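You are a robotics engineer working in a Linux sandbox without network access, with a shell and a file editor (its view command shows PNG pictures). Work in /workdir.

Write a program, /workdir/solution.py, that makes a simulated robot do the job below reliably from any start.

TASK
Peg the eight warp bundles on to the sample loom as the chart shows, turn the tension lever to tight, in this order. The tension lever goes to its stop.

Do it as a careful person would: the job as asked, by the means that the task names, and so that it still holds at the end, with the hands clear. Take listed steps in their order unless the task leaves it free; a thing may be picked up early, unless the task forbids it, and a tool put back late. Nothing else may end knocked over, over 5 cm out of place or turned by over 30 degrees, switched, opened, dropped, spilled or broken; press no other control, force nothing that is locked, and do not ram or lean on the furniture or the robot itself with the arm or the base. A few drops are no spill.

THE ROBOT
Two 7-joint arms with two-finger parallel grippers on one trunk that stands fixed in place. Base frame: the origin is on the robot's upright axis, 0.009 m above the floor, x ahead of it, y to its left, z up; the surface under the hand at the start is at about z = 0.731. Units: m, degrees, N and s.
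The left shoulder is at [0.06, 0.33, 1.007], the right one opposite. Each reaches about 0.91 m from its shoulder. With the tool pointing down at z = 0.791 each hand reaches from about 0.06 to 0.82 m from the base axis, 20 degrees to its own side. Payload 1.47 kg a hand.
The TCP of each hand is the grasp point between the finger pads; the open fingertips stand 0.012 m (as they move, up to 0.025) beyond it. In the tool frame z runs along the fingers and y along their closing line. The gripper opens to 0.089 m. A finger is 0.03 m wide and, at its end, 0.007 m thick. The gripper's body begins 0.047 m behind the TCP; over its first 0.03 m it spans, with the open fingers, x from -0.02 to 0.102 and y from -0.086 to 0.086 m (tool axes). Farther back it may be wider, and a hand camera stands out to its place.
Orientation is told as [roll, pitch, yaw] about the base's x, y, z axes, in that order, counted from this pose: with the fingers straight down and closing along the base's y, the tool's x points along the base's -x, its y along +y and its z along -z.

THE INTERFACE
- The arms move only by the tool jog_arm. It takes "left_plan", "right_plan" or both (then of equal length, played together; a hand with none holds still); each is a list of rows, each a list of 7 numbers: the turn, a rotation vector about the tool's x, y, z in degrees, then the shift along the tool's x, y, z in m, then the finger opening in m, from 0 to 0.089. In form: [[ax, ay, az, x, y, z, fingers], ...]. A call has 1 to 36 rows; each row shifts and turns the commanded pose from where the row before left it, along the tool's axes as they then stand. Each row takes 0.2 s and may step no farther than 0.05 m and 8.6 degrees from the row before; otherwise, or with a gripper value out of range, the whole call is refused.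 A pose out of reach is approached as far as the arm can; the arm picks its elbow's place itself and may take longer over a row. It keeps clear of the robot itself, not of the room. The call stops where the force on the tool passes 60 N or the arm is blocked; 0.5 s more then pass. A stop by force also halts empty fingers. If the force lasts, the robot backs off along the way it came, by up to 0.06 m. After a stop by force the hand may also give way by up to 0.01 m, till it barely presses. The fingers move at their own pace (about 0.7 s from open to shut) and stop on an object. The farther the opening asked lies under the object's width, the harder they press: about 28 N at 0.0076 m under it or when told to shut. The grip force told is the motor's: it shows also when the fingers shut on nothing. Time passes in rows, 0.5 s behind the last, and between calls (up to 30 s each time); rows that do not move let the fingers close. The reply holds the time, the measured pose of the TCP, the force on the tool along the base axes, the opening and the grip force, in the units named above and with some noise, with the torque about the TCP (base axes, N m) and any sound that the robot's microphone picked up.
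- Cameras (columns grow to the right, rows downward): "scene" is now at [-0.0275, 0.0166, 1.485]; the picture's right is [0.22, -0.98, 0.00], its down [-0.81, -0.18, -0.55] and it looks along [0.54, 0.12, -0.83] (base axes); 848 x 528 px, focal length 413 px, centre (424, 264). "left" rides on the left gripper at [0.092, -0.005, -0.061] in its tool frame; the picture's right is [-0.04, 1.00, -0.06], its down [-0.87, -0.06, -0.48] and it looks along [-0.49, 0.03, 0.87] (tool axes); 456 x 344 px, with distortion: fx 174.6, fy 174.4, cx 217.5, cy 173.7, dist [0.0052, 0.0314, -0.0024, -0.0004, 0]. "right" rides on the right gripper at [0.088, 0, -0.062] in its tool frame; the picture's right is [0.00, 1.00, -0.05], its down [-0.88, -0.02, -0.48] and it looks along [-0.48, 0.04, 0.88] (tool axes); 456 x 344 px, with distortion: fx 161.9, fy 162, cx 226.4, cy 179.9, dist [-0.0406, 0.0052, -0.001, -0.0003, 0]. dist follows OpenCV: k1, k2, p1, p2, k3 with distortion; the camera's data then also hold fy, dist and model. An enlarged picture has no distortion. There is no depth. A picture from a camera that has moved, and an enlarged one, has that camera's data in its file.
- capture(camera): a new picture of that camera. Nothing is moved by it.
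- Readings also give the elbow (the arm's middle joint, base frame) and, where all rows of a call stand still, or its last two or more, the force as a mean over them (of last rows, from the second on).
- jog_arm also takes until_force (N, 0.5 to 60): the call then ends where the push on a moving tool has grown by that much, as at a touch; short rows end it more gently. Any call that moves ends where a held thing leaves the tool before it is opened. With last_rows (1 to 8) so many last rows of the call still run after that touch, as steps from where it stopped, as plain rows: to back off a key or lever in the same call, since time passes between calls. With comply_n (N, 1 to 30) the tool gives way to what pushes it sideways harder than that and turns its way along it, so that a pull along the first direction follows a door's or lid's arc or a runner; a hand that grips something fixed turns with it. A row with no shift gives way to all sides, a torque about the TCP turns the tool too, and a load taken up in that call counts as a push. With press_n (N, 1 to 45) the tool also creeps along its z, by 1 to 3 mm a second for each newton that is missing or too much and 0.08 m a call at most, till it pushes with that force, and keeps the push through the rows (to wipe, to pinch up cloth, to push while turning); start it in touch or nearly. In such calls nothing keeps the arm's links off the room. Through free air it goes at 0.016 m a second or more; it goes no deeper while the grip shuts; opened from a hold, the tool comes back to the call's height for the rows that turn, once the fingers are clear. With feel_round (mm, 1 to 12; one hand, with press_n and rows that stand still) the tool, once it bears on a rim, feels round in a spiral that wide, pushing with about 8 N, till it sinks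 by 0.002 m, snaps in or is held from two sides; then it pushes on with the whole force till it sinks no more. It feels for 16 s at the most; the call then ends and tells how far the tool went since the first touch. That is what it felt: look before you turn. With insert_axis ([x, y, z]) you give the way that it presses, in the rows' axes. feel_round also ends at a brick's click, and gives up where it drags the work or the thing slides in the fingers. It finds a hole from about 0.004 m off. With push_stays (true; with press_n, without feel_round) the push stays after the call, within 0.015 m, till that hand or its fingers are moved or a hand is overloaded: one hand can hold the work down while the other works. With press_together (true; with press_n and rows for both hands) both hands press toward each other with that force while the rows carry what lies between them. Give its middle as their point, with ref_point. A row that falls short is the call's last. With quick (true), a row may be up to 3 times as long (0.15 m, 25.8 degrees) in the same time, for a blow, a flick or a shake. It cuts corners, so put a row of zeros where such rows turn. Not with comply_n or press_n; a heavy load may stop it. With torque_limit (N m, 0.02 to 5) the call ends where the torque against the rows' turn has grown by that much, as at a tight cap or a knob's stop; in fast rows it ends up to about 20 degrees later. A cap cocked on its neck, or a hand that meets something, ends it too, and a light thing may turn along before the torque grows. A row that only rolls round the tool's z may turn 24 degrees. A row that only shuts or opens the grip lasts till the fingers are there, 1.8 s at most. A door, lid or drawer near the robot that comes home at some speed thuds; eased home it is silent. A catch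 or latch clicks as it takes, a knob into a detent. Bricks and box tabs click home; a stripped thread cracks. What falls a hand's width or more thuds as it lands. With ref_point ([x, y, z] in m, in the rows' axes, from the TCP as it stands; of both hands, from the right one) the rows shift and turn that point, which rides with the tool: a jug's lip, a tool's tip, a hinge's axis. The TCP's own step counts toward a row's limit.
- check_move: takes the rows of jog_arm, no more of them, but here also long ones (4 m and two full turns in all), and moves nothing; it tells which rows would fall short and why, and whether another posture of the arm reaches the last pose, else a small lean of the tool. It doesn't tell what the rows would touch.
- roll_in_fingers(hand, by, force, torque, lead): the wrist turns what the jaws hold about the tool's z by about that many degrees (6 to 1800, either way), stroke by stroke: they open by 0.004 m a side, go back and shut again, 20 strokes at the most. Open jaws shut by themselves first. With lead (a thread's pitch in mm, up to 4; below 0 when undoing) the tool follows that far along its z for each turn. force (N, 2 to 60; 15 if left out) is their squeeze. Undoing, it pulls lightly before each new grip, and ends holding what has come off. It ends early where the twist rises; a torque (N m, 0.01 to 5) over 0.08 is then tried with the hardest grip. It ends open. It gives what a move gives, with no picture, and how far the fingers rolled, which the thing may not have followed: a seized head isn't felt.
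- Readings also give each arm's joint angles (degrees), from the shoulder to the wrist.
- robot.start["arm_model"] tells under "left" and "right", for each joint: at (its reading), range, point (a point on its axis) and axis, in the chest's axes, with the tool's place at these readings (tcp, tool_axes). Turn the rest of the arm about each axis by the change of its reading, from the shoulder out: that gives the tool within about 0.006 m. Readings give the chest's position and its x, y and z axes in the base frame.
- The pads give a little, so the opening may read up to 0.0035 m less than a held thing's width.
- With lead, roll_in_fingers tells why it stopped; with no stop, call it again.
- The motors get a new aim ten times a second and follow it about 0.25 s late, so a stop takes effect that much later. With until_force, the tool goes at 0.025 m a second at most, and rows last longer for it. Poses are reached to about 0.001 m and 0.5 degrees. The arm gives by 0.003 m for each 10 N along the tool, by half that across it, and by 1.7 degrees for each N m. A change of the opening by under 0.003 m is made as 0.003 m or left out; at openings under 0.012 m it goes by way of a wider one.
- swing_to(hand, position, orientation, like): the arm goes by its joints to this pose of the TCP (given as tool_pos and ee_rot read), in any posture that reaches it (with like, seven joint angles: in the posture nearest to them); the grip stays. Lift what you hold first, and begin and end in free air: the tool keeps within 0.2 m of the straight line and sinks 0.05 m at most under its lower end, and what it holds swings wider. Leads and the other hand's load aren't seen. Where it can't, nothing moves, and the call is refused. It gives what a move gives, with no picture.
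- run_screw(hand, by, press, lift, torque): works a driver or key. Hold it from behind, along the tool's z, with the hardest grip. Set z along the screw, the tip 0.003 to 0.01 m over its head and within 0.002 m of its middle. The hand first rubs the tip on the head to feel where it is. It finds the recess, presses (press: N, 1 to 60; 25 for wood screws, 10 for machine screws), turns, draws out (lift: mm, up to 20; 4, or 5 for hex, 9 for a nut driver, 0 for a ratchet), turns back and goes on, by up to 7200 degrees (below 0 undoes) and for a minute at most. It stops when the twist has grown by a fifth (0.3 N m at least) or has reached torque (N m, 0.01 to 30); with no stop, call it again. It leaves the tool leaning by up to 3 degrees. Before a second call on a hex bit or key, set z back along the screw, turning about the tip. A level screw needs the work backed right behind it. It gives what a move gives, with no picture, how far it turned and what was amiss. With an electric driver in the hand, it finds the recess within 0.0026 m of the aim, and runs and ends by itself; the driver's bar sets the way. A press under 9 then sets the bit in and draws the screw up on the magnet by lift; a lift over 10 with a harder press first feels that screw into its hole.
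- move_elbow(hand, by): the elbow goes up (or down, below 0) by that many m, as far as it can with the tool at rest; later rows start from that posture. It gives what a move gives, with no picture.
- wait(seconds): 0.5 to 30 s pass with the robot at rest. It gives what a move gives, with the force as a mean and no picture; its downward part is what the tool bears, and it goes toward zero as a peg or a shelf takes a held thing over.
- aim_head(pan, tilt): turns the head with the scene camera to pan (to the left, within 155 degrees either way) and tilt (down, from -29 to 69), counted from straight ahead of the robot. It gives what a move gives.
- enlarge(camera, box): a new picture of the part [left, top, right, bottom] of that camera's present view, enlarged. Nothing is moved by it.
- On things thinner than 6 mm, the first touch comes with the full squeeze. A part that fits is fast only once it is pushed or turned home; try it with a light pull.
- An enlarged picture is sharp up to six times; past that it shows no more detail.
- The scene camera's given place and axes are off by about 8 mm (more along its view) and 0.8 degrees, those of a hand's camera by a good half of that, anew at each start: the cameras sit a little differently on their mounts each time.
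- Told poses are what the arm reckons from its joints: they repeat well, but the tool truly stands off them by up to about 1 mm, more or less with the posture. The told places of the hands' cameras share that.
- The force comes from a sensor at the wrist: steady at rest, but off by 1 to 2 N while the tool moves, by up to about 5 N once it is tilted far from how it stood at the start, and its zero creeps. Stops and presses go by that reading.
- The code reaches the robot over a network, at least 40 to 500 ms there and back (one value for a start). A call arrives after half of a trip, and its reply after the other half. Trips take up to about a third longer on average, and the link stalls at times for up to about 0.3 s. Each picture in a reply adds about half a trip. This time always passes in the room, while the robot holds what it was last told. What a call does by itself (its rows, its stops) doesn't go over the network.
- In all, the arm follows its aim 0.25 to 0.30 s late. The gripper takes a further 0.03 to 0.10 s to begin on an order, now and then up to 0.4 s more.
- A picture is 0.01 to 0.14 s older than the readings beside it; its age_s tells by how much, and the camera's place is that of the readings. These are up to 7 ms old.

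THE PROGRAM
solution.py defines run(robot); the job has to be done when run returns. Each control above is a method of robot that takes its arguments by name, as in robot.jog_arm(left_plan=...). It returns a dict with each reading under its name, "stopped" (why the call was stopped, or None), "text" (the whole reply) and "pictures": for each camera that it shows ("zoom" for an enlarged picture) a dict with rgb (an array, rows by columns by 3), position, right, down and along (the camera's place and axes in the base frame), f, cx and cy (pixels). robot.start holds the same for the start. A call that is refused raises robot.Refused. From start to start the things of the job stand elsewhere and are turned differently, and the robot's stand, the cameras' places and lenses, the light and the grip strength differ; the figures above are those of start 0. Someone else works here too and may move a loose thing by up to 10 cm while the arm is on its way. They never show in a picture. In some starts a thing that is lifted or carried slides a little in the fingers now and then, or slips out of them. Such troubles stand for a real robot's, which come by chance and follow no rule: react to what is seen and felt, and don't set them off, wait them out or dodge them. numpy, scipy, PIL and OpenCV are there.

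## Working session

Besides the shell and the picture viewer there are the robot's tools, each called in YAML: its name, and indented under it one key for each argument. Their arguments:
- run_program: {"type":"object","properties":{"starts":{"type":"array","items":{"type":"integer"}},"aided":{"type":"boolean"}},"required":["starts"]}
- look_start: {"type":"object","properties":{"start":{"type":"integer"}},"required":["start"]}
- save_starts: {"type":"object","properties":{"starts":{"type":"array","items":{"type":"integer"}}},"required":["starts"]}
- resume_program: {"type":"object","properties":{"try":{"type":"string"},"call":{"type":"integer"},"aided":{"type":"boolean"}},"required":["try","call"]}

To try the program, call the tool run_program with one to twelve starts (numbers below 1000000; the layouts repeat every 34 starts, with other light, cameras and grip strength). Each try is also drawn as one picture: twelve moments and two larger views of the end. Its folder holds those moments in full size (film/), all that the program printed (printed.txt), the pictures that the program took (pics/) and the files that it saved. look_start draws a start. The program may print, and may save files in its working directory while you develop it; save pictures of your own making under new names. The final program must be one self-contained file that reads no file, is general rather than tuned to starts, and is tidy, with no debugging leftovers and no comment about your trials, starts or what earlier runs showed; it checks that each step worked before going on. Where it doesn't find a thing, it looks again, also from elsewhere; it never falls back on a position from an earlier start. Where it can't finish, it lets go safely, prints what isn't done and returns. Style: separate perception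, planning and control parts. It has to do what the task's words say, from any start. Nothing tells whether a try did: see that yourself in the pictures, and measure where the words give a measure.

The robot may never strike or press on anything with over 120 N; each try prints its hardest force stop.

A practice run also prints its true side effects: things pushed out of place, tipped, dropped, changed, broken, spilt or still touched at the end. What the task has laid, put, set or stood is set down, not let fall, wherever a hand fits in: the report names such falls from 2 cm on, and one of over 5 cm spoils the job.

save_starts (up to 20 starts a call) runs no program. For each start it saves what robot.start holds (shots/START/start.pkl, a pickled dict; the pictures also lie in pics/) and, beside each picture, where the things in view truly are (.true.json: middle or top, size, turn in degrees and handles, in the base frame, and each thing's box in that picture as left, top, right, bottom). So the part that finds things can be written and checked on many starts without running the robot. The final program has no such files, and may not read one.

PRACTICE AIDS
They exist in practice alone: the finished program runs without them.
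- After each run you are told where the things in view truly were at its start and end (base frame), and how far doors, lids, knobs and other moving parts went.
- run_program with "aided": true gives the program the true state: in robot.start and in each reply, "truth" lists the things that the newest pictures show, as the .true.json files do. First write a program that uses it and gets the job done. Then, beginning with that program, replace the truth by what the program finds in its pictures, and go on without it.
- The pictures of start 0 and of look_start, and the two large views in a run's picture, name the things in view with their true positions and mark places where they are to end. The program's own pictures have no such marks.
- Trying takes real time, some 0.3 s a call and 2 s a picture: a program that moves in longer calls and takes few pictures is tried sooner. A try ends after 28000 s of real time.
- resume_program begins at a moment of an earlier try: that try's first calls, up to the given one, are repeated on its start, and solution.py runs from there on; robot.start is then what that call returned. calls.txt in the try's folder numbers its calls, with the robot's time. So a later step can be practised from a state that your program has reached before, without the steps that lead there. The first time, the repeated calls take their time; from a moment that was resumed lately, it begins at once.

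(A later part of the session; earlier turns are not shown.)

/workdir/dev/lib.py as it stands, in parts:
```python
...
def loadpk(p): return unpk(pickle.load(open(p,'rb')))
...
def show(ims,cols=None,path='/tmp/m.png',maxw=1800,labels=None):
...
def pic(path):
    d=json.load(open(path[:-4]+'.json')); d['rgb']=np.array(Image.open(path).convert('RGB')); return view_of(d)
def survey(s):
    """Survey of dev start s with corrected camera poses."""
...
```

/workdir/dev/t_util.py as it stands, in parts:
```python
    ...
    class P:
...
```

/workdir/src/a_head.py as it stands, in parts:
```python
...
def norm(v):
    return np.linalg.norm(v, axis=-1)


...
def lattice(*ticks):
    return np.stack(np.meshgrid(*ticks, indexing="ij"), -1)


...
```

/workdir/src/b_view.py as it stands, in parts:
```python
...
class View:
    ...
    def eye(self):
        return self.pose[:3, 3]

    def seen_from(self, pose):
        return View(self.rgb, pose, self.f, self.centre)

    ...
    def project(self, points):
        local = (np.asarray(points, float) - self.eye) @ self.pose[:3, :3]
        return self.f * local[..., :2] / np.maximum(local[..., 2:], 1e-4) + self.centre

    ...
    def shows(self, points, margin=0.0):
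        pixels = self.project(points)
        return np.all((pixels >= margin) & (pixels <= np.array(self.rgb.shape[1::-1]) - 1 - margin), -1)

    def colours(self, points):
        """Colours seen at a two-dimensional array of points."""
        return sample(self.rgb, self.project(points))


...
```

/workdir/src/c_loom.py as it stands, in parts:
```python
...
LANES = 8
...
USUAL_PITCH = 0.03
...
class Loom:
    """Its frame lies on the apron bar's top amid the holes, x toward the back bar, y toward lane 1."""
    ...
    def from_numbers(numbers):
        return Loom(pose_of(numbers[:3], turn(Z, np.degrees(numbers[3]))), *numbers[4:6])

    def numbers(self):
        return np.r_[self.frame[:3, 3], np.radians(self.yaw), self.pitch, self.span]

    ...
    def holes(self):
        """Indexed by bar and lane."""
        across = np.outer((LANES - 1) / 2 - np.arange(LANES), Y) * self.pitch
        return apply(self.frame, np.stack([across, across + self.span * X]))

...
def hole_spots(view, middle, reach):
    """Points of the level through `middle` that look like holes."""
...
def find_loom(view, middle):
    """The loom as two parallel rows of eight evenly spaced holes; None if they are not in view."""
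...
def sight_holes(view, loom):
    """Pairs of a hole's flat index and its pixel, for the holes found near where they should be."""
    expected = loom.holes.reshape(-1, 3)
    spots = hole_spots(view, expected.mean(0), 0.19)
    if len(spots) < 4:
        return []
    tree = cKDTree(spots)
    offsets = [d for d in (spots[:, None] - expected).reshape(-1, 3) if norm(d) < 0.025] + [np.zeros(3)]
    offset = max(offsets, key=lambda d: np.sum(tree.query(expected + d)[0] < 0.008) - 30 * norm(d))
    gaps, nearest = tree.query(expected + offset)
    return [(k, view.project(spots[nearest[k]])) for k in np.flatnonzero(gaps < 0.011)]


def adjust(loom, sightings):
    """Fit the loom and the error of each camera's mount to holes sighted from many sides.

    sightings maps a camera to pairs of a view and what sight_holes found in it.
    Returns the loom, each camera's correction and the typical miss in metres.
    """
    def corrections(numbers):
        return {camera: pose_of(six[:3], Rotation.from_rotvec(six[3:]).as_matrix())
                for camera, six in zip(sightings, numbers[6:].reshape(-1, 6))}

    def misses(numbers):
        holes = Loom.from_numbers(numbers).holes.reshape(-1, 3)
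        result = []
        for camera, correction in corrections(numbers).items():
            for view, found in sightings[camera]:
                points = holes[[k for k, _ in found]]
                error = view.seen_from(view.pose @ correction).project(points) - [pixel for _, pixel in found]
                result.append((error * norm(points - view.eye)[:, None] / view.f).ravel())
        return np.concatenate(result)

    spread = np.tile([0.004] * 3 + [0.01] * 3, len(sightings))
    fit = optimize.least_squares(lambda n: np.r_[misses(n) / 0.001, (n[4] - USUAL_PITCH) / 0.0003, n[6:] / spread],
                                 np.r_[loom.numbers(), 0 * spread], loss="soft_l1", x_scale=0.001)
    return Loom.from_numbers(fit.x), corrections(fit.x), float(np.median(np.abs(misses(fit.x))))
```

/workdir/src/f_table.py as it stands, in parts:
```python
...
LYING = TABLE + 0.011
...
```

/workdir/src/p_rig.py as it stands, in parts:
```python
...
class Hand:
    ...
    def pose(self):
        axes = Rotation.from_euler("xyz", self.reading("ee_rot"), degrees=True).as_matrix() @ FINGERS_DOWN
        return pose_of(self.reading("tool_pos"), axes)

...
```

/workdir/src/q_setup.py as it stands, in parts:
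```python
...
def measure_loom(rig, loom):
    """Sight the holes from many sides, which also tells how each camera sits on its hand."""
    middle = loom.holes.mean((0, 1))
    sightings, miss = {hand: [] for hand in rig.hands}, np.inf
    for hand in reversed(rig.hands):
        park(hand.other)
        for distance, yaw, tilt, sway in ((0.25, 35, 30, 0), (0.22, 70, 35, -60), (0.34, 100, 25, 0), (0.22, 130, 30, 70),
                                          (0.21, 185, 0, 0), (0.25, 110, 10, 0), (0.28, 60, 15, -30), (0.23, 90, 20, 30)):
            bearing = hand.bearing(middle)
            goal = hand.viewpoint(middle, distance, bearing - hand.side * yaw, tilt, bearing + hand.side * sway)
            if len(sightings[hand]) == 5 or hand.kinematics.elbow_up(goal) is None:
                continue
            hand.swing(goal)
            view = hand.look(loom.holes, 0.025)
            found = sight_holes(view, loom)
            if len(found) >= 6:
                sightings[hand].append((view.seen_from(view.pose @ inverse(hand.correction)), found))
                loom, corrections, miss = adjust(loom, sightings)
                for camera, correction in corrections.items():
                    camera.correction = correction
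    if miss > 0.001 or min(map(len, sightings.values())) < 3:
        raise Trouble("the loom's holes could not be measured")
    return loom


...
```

View /tmp/m.png

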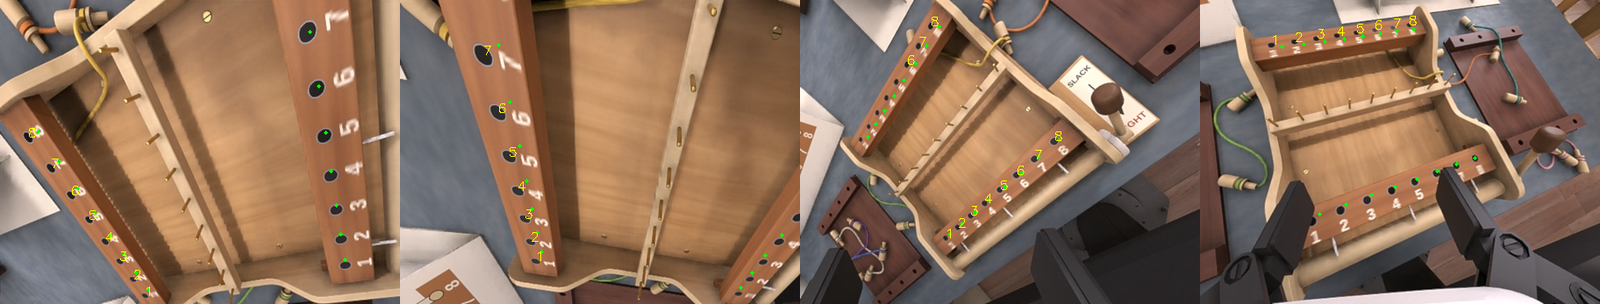

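```bash
cd /workdir && cat > /tmp/c.py <<'EOF'
exec(open('dev/lib.py').read())
vs=[pic(p) for p in sorted(glob.glob('runs/017_start4/pics/*zoom*.png'))]
mid=np.array([0.5,0.08,0.8]); lo=find_loom(vs[0],mid); S={'l':[],'r':[]}; c=np.eye(4)
for v in vs[1:7]:
    f=sight_holes(v.seen_from(v.pose@c),lo)
    if len(f)>=6: S['r'].append((v,f)); lo,cs,m=adjust(lo,S); c=cs['r']
    print(len(f),lo.numbers(),round(m*1000,2))
EOF
python /tmp/c.py | head -2; python - <<'EOF'
s=open('/workdir/src/c_loom.py').read()
i=s.index("    expected = loom.holes.reshape(-1, 3)\n    spots"); j=s.index("def adjust")
s=s[:i]+'''    spots = hole_spots(view, loom.holes.mean((0, 1)), 0.19)
    if len(spots) < 4:
        return []
    tree, found = cKDTree(spots), []
    for bar, row in enumerate(loom.holes):
        offsets = [d for d in (spots[:, None] - row).reshape(-1, 3) if norm(d) < 0.025] + [np.zeros(3)]
        offset = max(offsets, key=lambda d: np.sum(tree.query(row + d)[0] < 0.009) - 30 * norm(d))
        gaps, nearest = tree.query(row + offset)
        if np.sum(gaps < 0.011) >= 3:
            found += [(bar * LANES + lane, view.project(spots[nearest[lane]])) for lane in np.flatnonzero(gaps < 0.011)]
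    return found


'''+s[j:]
s=s.replace('''    spread = np.tile([0.004] * 3 + [0.01] * 3, len(sightings))
    fit = optimize.least_squares(lambda n: np.r_[misses(n) / 0.001, (n[4] - USUAL_PITCH) / 0.0003, n[6:] / spread],
                                 np.r_[loom.numbers(), 0 * spread], loss="soft_l1", x_scale=0.001)
''','''    likely = np.r_[loom.numbers()[:4], USUAL_PITCH, loom.span, np.zeros(6 * len(sightings))]
    spread = np.r_[[0.05] * 4, 0.0003, 0.01, np.tile([0.004] * 3 + [0.01] * 3, len(sightings))]
    fit = optimize.least_squares(lambda n: np.r_[misses(n) / 0.001, (n - likely) / spread], likely,
                                 loss="soft_l1", x_scale=0.001)
''')
open('/workdir/src/c_loom.py','w').write(s)
s=open('/workdir/src/q_setup.py').read()
s=s.replace("for hand in reversed(rig.hands):","for hand in rig.hands:")
open('/workdir/src/q_setup.py','w').write(s)
EOF
echo; python /tmp/c.py
cat >> dev/lib.py <<'EOF'
def survey2(s):
    d=loadpk(f'/workdir/runs/017_start{s}/survey.pkl'); d['loom']=Loom.from_numbers(d['loom']); return d
DEV=[0,1,2,3,5,6,7,8,9,10,11]
EOF
rm -f /tmp/m.png; python -c "
exec(open('dev/lib.py').read())
ims=[]
for s in (2,3,9,11):
    d=survey2(s); P=lattice(np.arange(0.42,-0.15,-0.0015),np.arange(0.66,-0.66,-0.0015),[LYING])[:,:,0]; a=np.zeros(P.shape)
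    for n,m in (('left',P[...,1]>0.14),('right',P[...,1]<-0.14),('middle',abs(P[...,1])<=0.14)): a[m]=(d[n].colours(P)*d[n].shows(P)[...,None])[m]
    ims.append(a)
show(ims,2)
"
```

```text
8 [0.4524 0.0801 0.8244 0.1162 0.03   0.1431] 0.1
7 [0.2746 0.0658 0.8245 0.1083 0.03   0.3181] 0.07

15 [0.3642 0.0721 0.8232 0.11   0.03   0.2301] 0.06
11 [0.3617 0.0751 0.8229 0.1111 0.03   0.2299] 0.04
16 [0.3613 0.0746 0.8204 0.1058 0.03   0.2301] 0.06
13 [0.3613 0.0742 0.82   0.1085 0.03   0.2301] 0.09
14 [0.3614 0.0747 0.8199 0.1066 0.03   0.23  ] 0.1
15 [0.3614 0.0746 0.8199 0.1066 0.03   0.2301] 0.1
```

View /tmp/m.png

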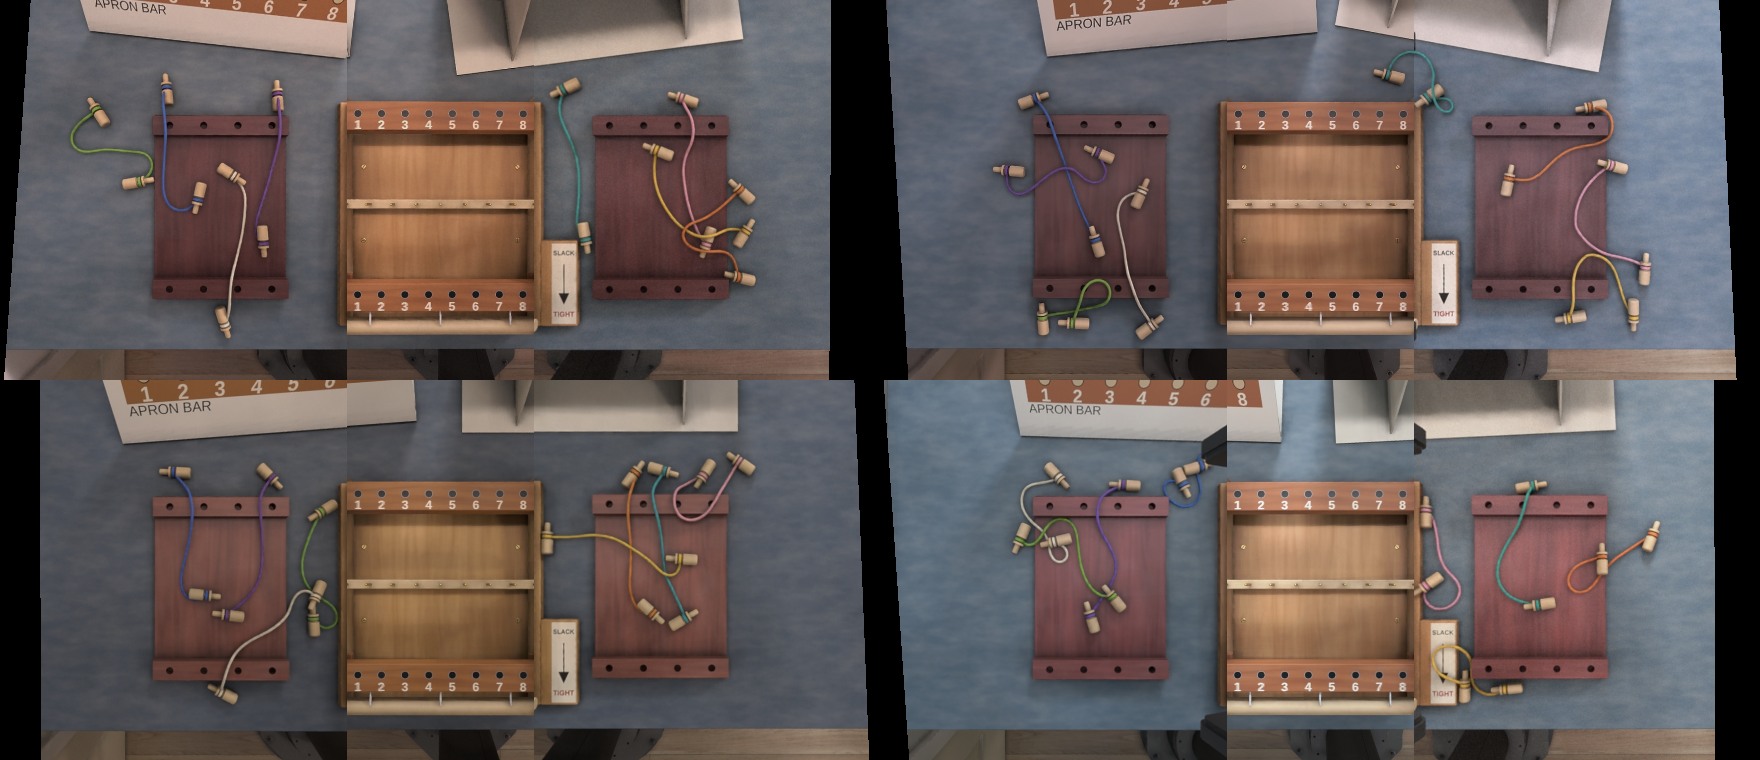

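```bash
cd /workdir && ls && wc -l src/*.py dev/*.py && cat src/a_head.py src/b_view.py
```

```text
data
dev
pics
runs
shots
solution.py
src
start0
   98 src/a_head.py
   94 src/b_view.py
  141 src/c_loom.py
  153 src/d_peg.py
   68 src/e_chart.py
   55 src/f_table.py
   59 src/m_kin.py
  204 src/p_rig.py
   64 src/q_setup.py
   63 dev/base.py
   30 dev/cam.py
   15 dev/e_chart.py
   13 dev/e_pegs.py
   38 dev/k_station.py
   18 dev/kin1.py
   54 dev/lib.py
   14 dev/mont.py
    5 dev/sh_out.py
   25 dev/t_catch.py
   21 dev/t_hang.py
   27 dev/t_ins.py
   24 dev/t_insp.py
   17 dev/t_lever.py
   58 dev/t_survey.py
   11 dev/t_survey2.py
   15 dev/t_swing.py
   48 dev/t_util.py
 1432 total
"""Warp the sample loom as its chart shows, then pull the tension lever to tight.

One hand lifts a bundle off the table. Its pegs hang head down, so each hand in turn catches one
from below, along the peg's axis. Both hands then lay the cord into its lane and press the pegs home.
Lengths are in metres and angles in degrees; poses are 4 x 4 matrices in the base frame.
"""
import itertools
from dataclasses import dataclass, field

import cv2
import numpy as np
from scipy import ndimage, optimize
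from scipy.spatial import cKDTree
from scipy.spatial.transform import Rotation

X, Y, Z = np.eye(3)


# ======================================================================================
# Geometry
# ======================================================================================

def norm(v):
    return np.linalg.norm(v, axis=-1)


def unit(v):
    v = np.asarray(v, float)
    return v / np.maximum(np.linalg.norm(v, axis=-1, keepdims=True), 1e-12)


def turn(axis, degrees):
    return Rotation.from_rotvec(unit(axis) * degrees, degrees=True).as_matrix()


def rotvec(matrix):
    return Rotation.from_matrix(matrix).as_rotvec(degrees=True)


def wrap(degrees):
    return (degrees + 180.0) % 360.0 - 180.0


def heading(v):
    return np.degrees(np.arctan2(v[1], v[0]))


def angle_between(a, b):
    return np.degrees(np.arccos(np.clip(unit(a) @ unit(b), -1.0, 1.0)))


def roll_pitch_yaw(matrix):
    yaw = heading(matrix[:, 0])
    rest = turn(Z, -yaw) @ matrix
    return np.array([heading([rest[1, 1], -rest[1, 2]]), heading([rest[0, 0], -rest[2, 0]]), yaw])


def pose_of(position=(0.0, 0.0, 0.0), axes=np.eye(3)):
    pose = np.eye(4)
    pose[:3, :3], pose[:3, 3] = axes, position
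    return pose


def inverse(pose):
    return pose_of(-pose[:3, :3].T @ pose[:3, 3], pose[:3, :3].T)


def apply(pose, points):
    return np.asarray(points, float) @ pose[:3, :3].T + pose[:3, 3]


def shifted(pose, by):
    return pose_of(pose[:3, 3] + by, pose[:3, :3])


def at_height(pose, z):
    return shifted(pose, (z - pose[2, 3]) * Z)


def blend(a, b, share):
    between = Rotation.from_rotvec(share * rotvec(a[:3, :3].T @ b[:3, :3]), degrees=True).as_matrix()
    return pose_of(a[:3, 3] + share * (b[:3, 3] - a[:3, 3]), a[:3, :3] @ between)


def axes_from(z, x):
    """Right-handed axes with this z and an x as near as can be to the one given."""
    z = unit(z)
    y = unit(np.cross(z, x))
    return np.column_stack([np.cross(y, z), y, z])


def lattice(*ticks):
    return np.stack(np.meshgrid(*ticks, indexing="ij"), -1)


FINGERS_DOWN = axes_from(-Z, -X)


# ======================================================================================
# Perception: pictures
# ======================================================================================

@dataclass
class View:
    """A picture without distortion; the pose's axes are its right, down and along."""
    rgb: np.ndarray
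    pose: np.ndarray
    f: float
    centre: np.ndarray

    @property
    def eye(self):
        return self.pose[:3, 3]

    def seen_from(self, pose):
        return View(self.rgb, pose, self.f, self.centre)

    def within(self, frame):
        """The same picture, for points given in this frame."""
        return self.seen_from(inverse(frame) @ self.pose)

    def project(self, points):
        local = (np.asarray(points, float) - self.eye) @ self.pose[:3, :3]
        return self.f * local[..., :2] / np.maximum(local[..., 2:], 1e-4) + self.centre

    def rays(self, pixels):
        flat = (np.asarray(pixels, float) - self.centre) / self.f
        return unit(np.concatenate([flat, np.ones_like(flat[..., :1])], -1) @ self.pose[:3, :3].T)

    def on_level(self, pixels, z):
        rays = self.rays(pixels)
        return self.eye + rays * ((z - self.eye[2]) / rays[..., 2])[..., None]

    def shows(self, points, margin=0.0):
        pixels = self.project(points)
        return np.all((pixels >= margin) & (pixels <= np.array(self.rgb.shape[1::-1]) - 1 - margin), -1)

    def colours(self, points):
        """Colours seen at a two-dimensional array of points."""
        return sample(self.rgb, self.project(points))


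def sample(image, pixels):
    return cv2.remap(image, np.clip(pixels, -9.0, 9999.0).astype(np.float32), None, cv2.INTER_LINEAR,
                     borderMode=cv2.BORDER_REPLICATE)


def blur(image, sigma):
    return cv2.GaussianBlur(image.astype(np.float32), (0, 0), sigma)


def disc(radius):
    ticks = np.arange(-int(radius), int(radius) + 1)
    return (norm(lattice(ticks, ticks)) <= radius).astype(np.uint8)


def peaks(score, spacing, least):
    """Row and column of the local maxima, best first."""
    found = np.argwhere((score >= ndimage.maximum_filter(score, spacing)) & (score > least))
    return found[np.argsort(-score[tuple(found.T)])]


def camera_pose(picture):
    axes = np.column_stack([picture["right"], picture["down"], picture["along"]])
    return pose_of(picture["position"], Rotation.from_matrix(axes).as_matrix())


def view_of(picture):
    return View(picture["rgb"].astype(np.float32), camera_pose(picture), float(picture["f"]),
                np.array([picture["cx"], picture["cy"]]) - 0.5)


def stitch(whole, parts):
    """One sharp view from a wide picture and enlargements of its parts, evened out in exposure."""
    scale = min(part.f for part in parts) / whole.f

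    def spread(view, image):
        zoom = scale * whole.f / view.f
        matrix = np.column_stack([zoom * np.eye(2), scale * whole.centre - zoom * view.centre])
        return cv2.warpAffine(image, matrix, tuple(int(scale * (n - 1)) for n in whole.rgb.shape[1::-1]))

    base = spread(whole, whole.rgb)
    rgb = base.copy()
    for part in parts:
        inside = cv2.erode(spread(part, np.ones(part.rgb.shape[:2], np.float32)), disc(3)) > 0.99
        sharp = spread(part, part.rgb)[inside]
        ranks = np.linspace(1, 99, 15)
        levels = [np.r_[0.0, np.percentile(pixels, ranks), 400.0] for pixels in (sharp, base[inside])]
        rgb[inside] = np.interp(sharp, *levels)
    return View(rgb, whole.pose, scale * whole.f, scale * whole.centre)
```

```bash
cd /workdir && cat src/c_loom.py src/d_peg.py
```

```text
# ======================================================================================
# Perception: the loom
# ======================================================================================

LANES = 8
APRON, BACK = 0, 1
HOLE_RADIUS = 0.005
USUAL_PITCH = 0.03
ROUGH_BAR_HEIGHT = 0.80


@dataclass
class Loom:
    """Its frame lies on the apron bar's top amid the holes, x toward the back bar, y toward lane 1."""
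    frame: np.ndarray
    pitch: float
    span: float

    @staticmethod
    def from_numbers(numbers):
        return Loom(pose_of(numbers[:3], turn(Z, np.degrees(numbers[3]))), *numbers[4:6])

    def numbers(self):
        return np.r_[self.frame[:3, 3], np.radians(self.yaw), self.pitch, self.span]

    @property
    def yaw(self):
        return heading(self.frame[:3, 0])

    @property
    def holes(self):
        """Indexed by bar and lane."""
        across = np.outer((LANES - 1) / 2 - np.arange(LANES), Y) * self.pitch
        return apply(self.frame, np.stack([across, across + self.span * X]))

    def point(self, x, y, z):
        return apply(self.frame, [x, y, z])

    def local(self, points):
        return apply(inverse(self.frame), points)


def centre_hole(view, guess):
    """The middle of the round hole near this point, on the point's level; None if there is none.

    A hole's bush may mirror the light, so it is told from the wood by any change of colour.
    """
    angles = np.linspace(0.0, 2 * np.pi, 32, endpoint=False)
    spokes = np.column_stack([np.cos(angles), np.sin(angles), 0 * angles])
    radii = np.linspace(0.001, 0.0075, 53)
    terms = np.column_stack([spokes[:, :2], np.ones(len(spokes))])
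    for _ in range(3):
        if not view.shows(guess + radii[-1] * spokes).all():
            return None
        rgb = view.colours(guess + spokes[:, None] * radii[:, None])
        change = norm(rgb - np.median(rgb[:, -6:], (0, 1)))
        contrast = np.median(change[:, :12])
        wood = (change < 0.5 * contrast) & (radii > 0.002)
        wood[:, -1] = True
        edge = radii[wood.argmax(1)]
        fit = np.linalg.lstsq(terms, edge, rcond=None)[0]
        guess = guess + [fit[0], fit[1], 0.0]
    is_round = np.std(edge - terms @ fit) < 0.0004 and abs(fit[2] - HOLE_RADIUS) < 0.0012
    return guess if is_round and contrast > 15 else None


def hole_spots(view, middle, reach):
    """Points of the level through `middle` that look like holes."""
    ticks = np.arange(-reach, reach, 0.001)
    points = middle + lattice(ticks, ticks, [0.0])[:, :, 0]
    rgb = view.colours(points)
    greyness = cv2.morphologyEx(blur(rgb[..., 0] - rgb[..., 2], 1.0), cv2.MORPH_BLACKHAT, disc(7.5))
    spots = [centre_hole(view, points[i, j]) for i, j in peaks(blur(greyness, 2.0) * view.shows(points), 9, 10.0)[:250]]
    return np.array([spot for spot in spots if spot is not None]).reshape(-1, 3)


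def find_loom(view, middle):
    """The loom as two parallel rows of eight evenly spaced holes; None if they are not in view."""
    spots = hole_spots(view, middle, 0.36)
    if len(spots) < 2 * LANES - 2:
        return None
    tree = cKDTree(spots)
    rows = []
    for left, right in itertools.permutations(spots, 2):
        if 0.17 < norm(left - right) < 0.26 and abs(wrap(heading(left - right) - 90.0)) < 50.0:
            hits = np.sum(tree.query(np.linspace(left, right, LANES))[0] < 0.002)
            if hits >= LANES - 1:
                rows.append((hits, (left + right) / 2, left - right))
    best, most = None, 0
    for (hits, apron, across), (more_hits, back, _) in itertools.permutations(rows, 2):
        frame = pose_of(apron, turn(Z, heading(across) - 90.0))
        span, offset, _ = apply(inverse(frame), back)
        if 0.17 < span < 0.29 and abs(offset) < 0.012 and hits + more_hits > most:
            scale = USUAL_PITCH * (LANES - 1) / norm(across)
            frame[:3, 3] = view.eye + scale * (apron - view.eye)
            best, most = Loom(frame, USUAL_PITCH, scale * span), hits + more_hits
    return best


def sight_holes(view, loom):
    """Pairs of a hole's flat index and its pixel, for the holes found near where they should be."""
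    spots = hole_spots(view, loom.holes.mean((0, 1)), 0.19)
    if len(spots) < 4:
        return []
    tree, found = cKDTree(spots), []
    for bar, row in enumerate(loom.holes):
        offsets = [d for d in (spots[:, None] - row).reshape(-1, 3) if norm(d) < 0.025] + [np.zeros(3)]
        offset = max(offsets, key=lambda d: np.sum(tree.query(row + d)[0] < 0.009) - 30 * norm(d))
        gaps, nearest = tree.query(row + offset)
        if np.sum(gaps < 0.011) >= 3:
            found += [(bar * LANES + lane, view.project(spots[nearest[lane]])) for lane in np.flatnonzero(gaps < 0.011)]
    return found


def adjust(loom, sightings):
    """Fit the loom and the error of each camera's mount to holes sighted from many sides.

    sightings maps a camera to pairs of a view and what sight_holes found in it.
    Returns the loom, each camera's correction and the typical miss in metres.
    """
    def corrections(numbers):
        return {camera: pose_of(six[:3], Rotation.from_rotvec(six[3:]).as_matrix())
                for camera, six in zip(sightings, numbers[6:].reshape(-1, 6))}

    def misses(numbers):
        holes = Loom.from_numbers(numbers).holes.reshape(-1, 3)
        result = []
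        for camera, correction in corrections(numbers).items():
            for view, found in sightings[camera]:
                points = holes[[k for k, _ in found]]
                error = view.seen_from(view.pose @ correction).project(points) - [pixel for _, pixel in found]
                result.append((error * norm(points - view.eye)[:, None] / view.f).ravel())
        return np.concatenate(result)

    likely = np.r_[loom.numbers()[:4], USUAL_PITCH, loom.span, np.zeros(6 * len(sightings))]
    spread = np.r_[[0.05] * 4, 0.0003, 0.01, np.tile([0.004] * 3 + [0.01] * 3, len(sightings))]
    fit = optimize.least_squares(lambda n: np.r_[misses(n) / 0.001, (n - likely) / spread], likely,
                                 loss="soft_l1", x_scale=0.001)
    return Loom.from_numbers(fit.x), corrections(fit.x), float(np.median(np.abs(misses(fit.x))))


# ======================================================================================
# Perception: one peg
# ======================================================================================

# Along a peg's axis, counted from the face of its flange that seats on a bar.
PIN_TIP, FLANGE_BACK, BAND, HEAD_FOOT, HEAD_END = 0.014, -0.003, -0.007, -0.012, -0.032
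PIN_RADIUS, BAND_RADIUS, PEG_RADIUS = 0.004, 0.0073, 0.008
HEAD_MIDDLE = (HEAD_FOOT + HEAD_END) / 2

# Place along the axis, radius, and whether the ring shows as a sharp edge.
PEG_RINGS = np.array([
    (HEAD_END, 0.006, 0), (HEAD_END + 0.0006, 0.0074, 0), (HEAD_END + 0.002, PEG_RADIUS, 0),
    (HEAD_FOOT, PEG_RADIUS, 1), (BAND - 0.0019, 0.004, 0), (BAND - 0.0018, BAND_RADIUS, 1),
    (BAND + 0.0018, BAND_RADIUS, 1), (BAND + 0.0019, 0.004, 0), (FLANGE_BACK - 0.0001, 0.004, 0),
    (FLANGE_BACK, PEG_RADIUS, 1), (0.0, PEG_RADIUS, 1), (0.0001, PIN_RADIUS, 0),
    (PIN_TIP - 0.002, PIN_RADIUS, 0), (PIN_TIP, 0.0027, 1)])


@dataclass
class Peg:
    """The middle of its seating face, and the direction in which its pin points."""
    seat: np.ndarray
    axis: np.ndarray

    def at(self, along):
        return self.seat + np.multiply.outer(along, self.axis)

    def moved(self, pose):
        return Peg(apply(pose, self.seat), pose[:3, :3] @ self.axis)

    @property
    def ends(self):
        return self.at([HEAD_END, PIN_TIP])

    def facing(self, eye):
        """Its frame, with z along the pin and x toward the eye."""
        return pose_of(self.seat, axes_from(self.axis, eye - self.seat))

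    def gap(self, other):
        return float(norm(self.ends - other.ends).max())


def peg_edges(peg, eye, inner):
    """Points and directions of the peg's outline as seen from the eye; with `inner`, of its other edges too."""
    frame = peg.facing(eye)
    eye = apply(inverse(frame), eye)
    along, radius, sharp = PEG_RINGS.T
    angles = np.linspace(0.0, 2 * np.pi, 28, endpoint=False)
    spokes = np.column_stack([np.cos(angles), np.sin(angles), 0 * angles])
    rings = radius[:, None, None] * spokes + along[:, None, None] * Z
    slopes = np.vstack([[0.0, 1.0], np.diff(PEG_RINGS[:, :2], axis=0), [0.0, -1.0]])
    faces = slopes[:, 0, None, None] * spokes - slopes[:, 1, None, None] * Z
    before, after = (np.sum(face * (eye - rings), -1) > 0 for face in (faces[:-1], faces[1:]))
    outer = (along < HEAD_FOOT) | (along >= 0.0) & (radius != PIN_RADIUS) | (along > 0.01)
    shown = (before != after) & outer[:, None] | (before | after) & (inner * sharp[:, None] > 0)
    points, directions = [rings[shown]], [np.broadcast_to(np.cross(Z, spokes), rings.shape)[shown]]
    for first, last, r in ((HEAD_END + 0.003, HEAD_FOOT, PEG_RADIUS), (FLANGE_BACK + 0.001, 0.0, PEG_RADIUS),
                           (0.001, PIN_TIP - 0.0015, PIN_RADIUS)):
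        for side in (-1.0, 1.0):
            cosine = min(r / max(eye[0], 1e-6), 1.0)
            line = r * np.array([cosine, side * np.sqrt(1 - cosine ** 2), 0.0]) + np.outer(np.arange(first, last, 0.0012), Z)
            points.append(line)
            directions.append(0 * line + Z)
    points, directions = np.vstack(points), np.vstack(directions)
    sight = points[:, None] + unit(eye - points)[:, None] * np.geomspace(0.0007, 0.045, 30)[:, None]
    clear = np.all(norm(sight[..., :2]) > np.interp(sight[..., 2], along, radius, 0.0, 0.0) - 0.0001, 1)
    return apply(frame, points[clear]), directions[clear] @ frame[:3, :3].T


def match_edges(view, peg, reach):
    """Points of the peg's edges, their normals in the picture, the nearest real edges, and how distinct these are."""
    points, directions = peg_edges(peg, view.eye, inner=reach < 0.0012)
    pixels = view.project(points)
    normals = unit(view.project(points + 1e-4 * directions) - pixels) @ [[0.0, 1.0], [-1.0, 0.0]]
    reach = max(reach * view.f / norm(peg.seat - view.eye), 1.5)
    steps = np.linspace(-1.0, 1.0, 41) * reach
    half = max(0.8, reach / 20)
    ahead, behind = (np.sqrt(sample(view.rgb, pixels[:, None] + (steps + d)[:, None] * normals[:, None]) + 4.0)
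                     for d in (half, -half))
    change = ndimage.gaussian_filter1d(norm(ahead - behind), 10.0 / reach, axis=1)
    best = np.argmax(change * np.exp(-0.7 * (steps / reach) ** 2), 1)
    distinct = np.clip(change[np.arange(len(best)), best] - 0.5, 0.0, 1.0)
    return points, normals, pixels + steps[best, None] * normals, distinct * view.shows(points, 2) * (best % 40 > 0)


def snap_peg(views, peg, expect, reaches):
    """Draw the peg's edges on to those near them in the pictures; returns the peg and the share that fit."""
    for reach in reaches:
        matches = [match_edges(view, peg, reach) for view in views]
        frame = peg.facing(views[0].eye)

        def motion(five):
            tilt = Rotation.from_rotvec(np.r_[five[3:], 0.0] / 0.02).as_matrix()
            return frame @ pose_of(five[:3], tilt) @ inverse(frame)

        def misses(five):
            moved = motion(five)
            gaps = [np.sum((view.project(apply(moved, points)) - found) * normals, 1) * norm(peg.seat - view.eye) / view.f
                    for view, (points, normals, found, _) in zip(views, matches)]
            return np.concatenate([np.concatenate(gaps) / reach, five / 0.02, expect(peg.moved(moved))])

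        distinct = np.concatenate([match[3] for match in matches])
        edges, five = slice(len(distinct)), np.zeros(5)
        now = misses(five)
        slopes = np.column_stack([(misses(d) - now) / 1e-5 for d in 1e-5 * np.eye(5)])
        weights = np.ones(len(now))
        for _ in range(5):
            weights[edges] = distinct / np.sqrt(1.0 + (3.0 * (now + slopes @ five)[edges]) ** 2)
            five = -np.linalg.lstsq(slopes * weights[:, None], now * weights, rcond=None)[0]
        peg = peg.moved(motion(five))
    return peg, float(np.mean(distinct * np.exp(-(reach * (now + slopes @ five)[edges] / 0.0004) ** 2)))


def fit_peg(views, guess, expect=lambda peg: []):
    """The peg near this guess that suits the pictures best, and how well it does (0 to 1).

    `expect` gives a peg's misses against what else is known of it, in standard deviations.
    The rings at its neck are easily taken for each other, so the fit starts from several tilts and shifts.
    """
    rough, _ = snap_peg(views, guess, expect, (0.003, 0.003, 0.002, 0.0015))
    fits = []
    for origin, tilt, slide in [(guess, 0, 0.0), *itertools.product([rough], range(-20, 21, 10), (-0.0017, 0.0, 0.0017))]:
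        axis = turn(origin.facing(views[0].eye)[:3, 1], tilt) @ origin.axis
        peg, share = snap_peg(views, Peg(origin.at(HEAD_FOOT + slide) - HEAD_FOOT * axis, axis), expect,
                              (0.0011, 0.0011, 0.0008, 0.0006))
        fits.append((peg, share - 0.005 * np.sum(np.square(expect(peg)))))
    return max(fits, key=lambda fit: fit[1])


def seek_peg(view, guesses, reach, expect=lambda peg: []):
    """Search the picture for a peg turned like one of the guesses and within reach of it."""
    grain = 0.0005
    depth = (guesses[0].seat - view.eye) @ view.pose[:3, 2]
    zoom = depth / grain / view.f
    tones = blur(np.sqrt(cv2.resize(view.rgb, None, fx=zoom, fy=zoom, interpolation=cv2.INTER_AREA) + 4.0), 0.7)
    down, right = np.gradient(tones, axis=(0, 1))
    span = int(reach / grain)
    edges = [np.pad(blur(np.clip(2.5 * norm(np.cos(a) * right + np.sin(a) * down) - 0.3, 0.0, 1.0), 1.0), 2 * span)
             for a in np.arange(8) * np.pi / 8]
    edges = [edge - 0.7 * edges[k - 4] for k, edge in enumerate(edges)]
    candidates = []
    for guess in guesses:
        points, directions = peg_edges(guess, view.eye, inner=True)
        pixels = view.project(points)
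        kinds = np.round(heading((view.project(points + 1e-4 * directions) - pixels).T) / 22.5 + 4).astype(int) % 8
        corners = np.clip(np.round(zoom * pixels) + span, 0, np.array(edges[0].shape[::-1]) - 2 * span).astype(int)
        score = sum(edges[k][i:i + 2 * span, j:j + 2 * span] for k, (j, i) in zip(kinds, corners)) / len(points)
        for i, j in peaks(score, 9, 0.0)[:2]:
            candidates.append((score[i, j], guess.moved(pose_of(view.pose[:3, :2] @ [j - span, i - span] * grain))))
    best = [peg for _, peg in sorted(candidates, key=lambda candidate: -candidate[0])[:4]]
    return max((fit_peg([view], peg, expect) for peg in best + guesses[:1]), key=lambda fit: fit[1])
```

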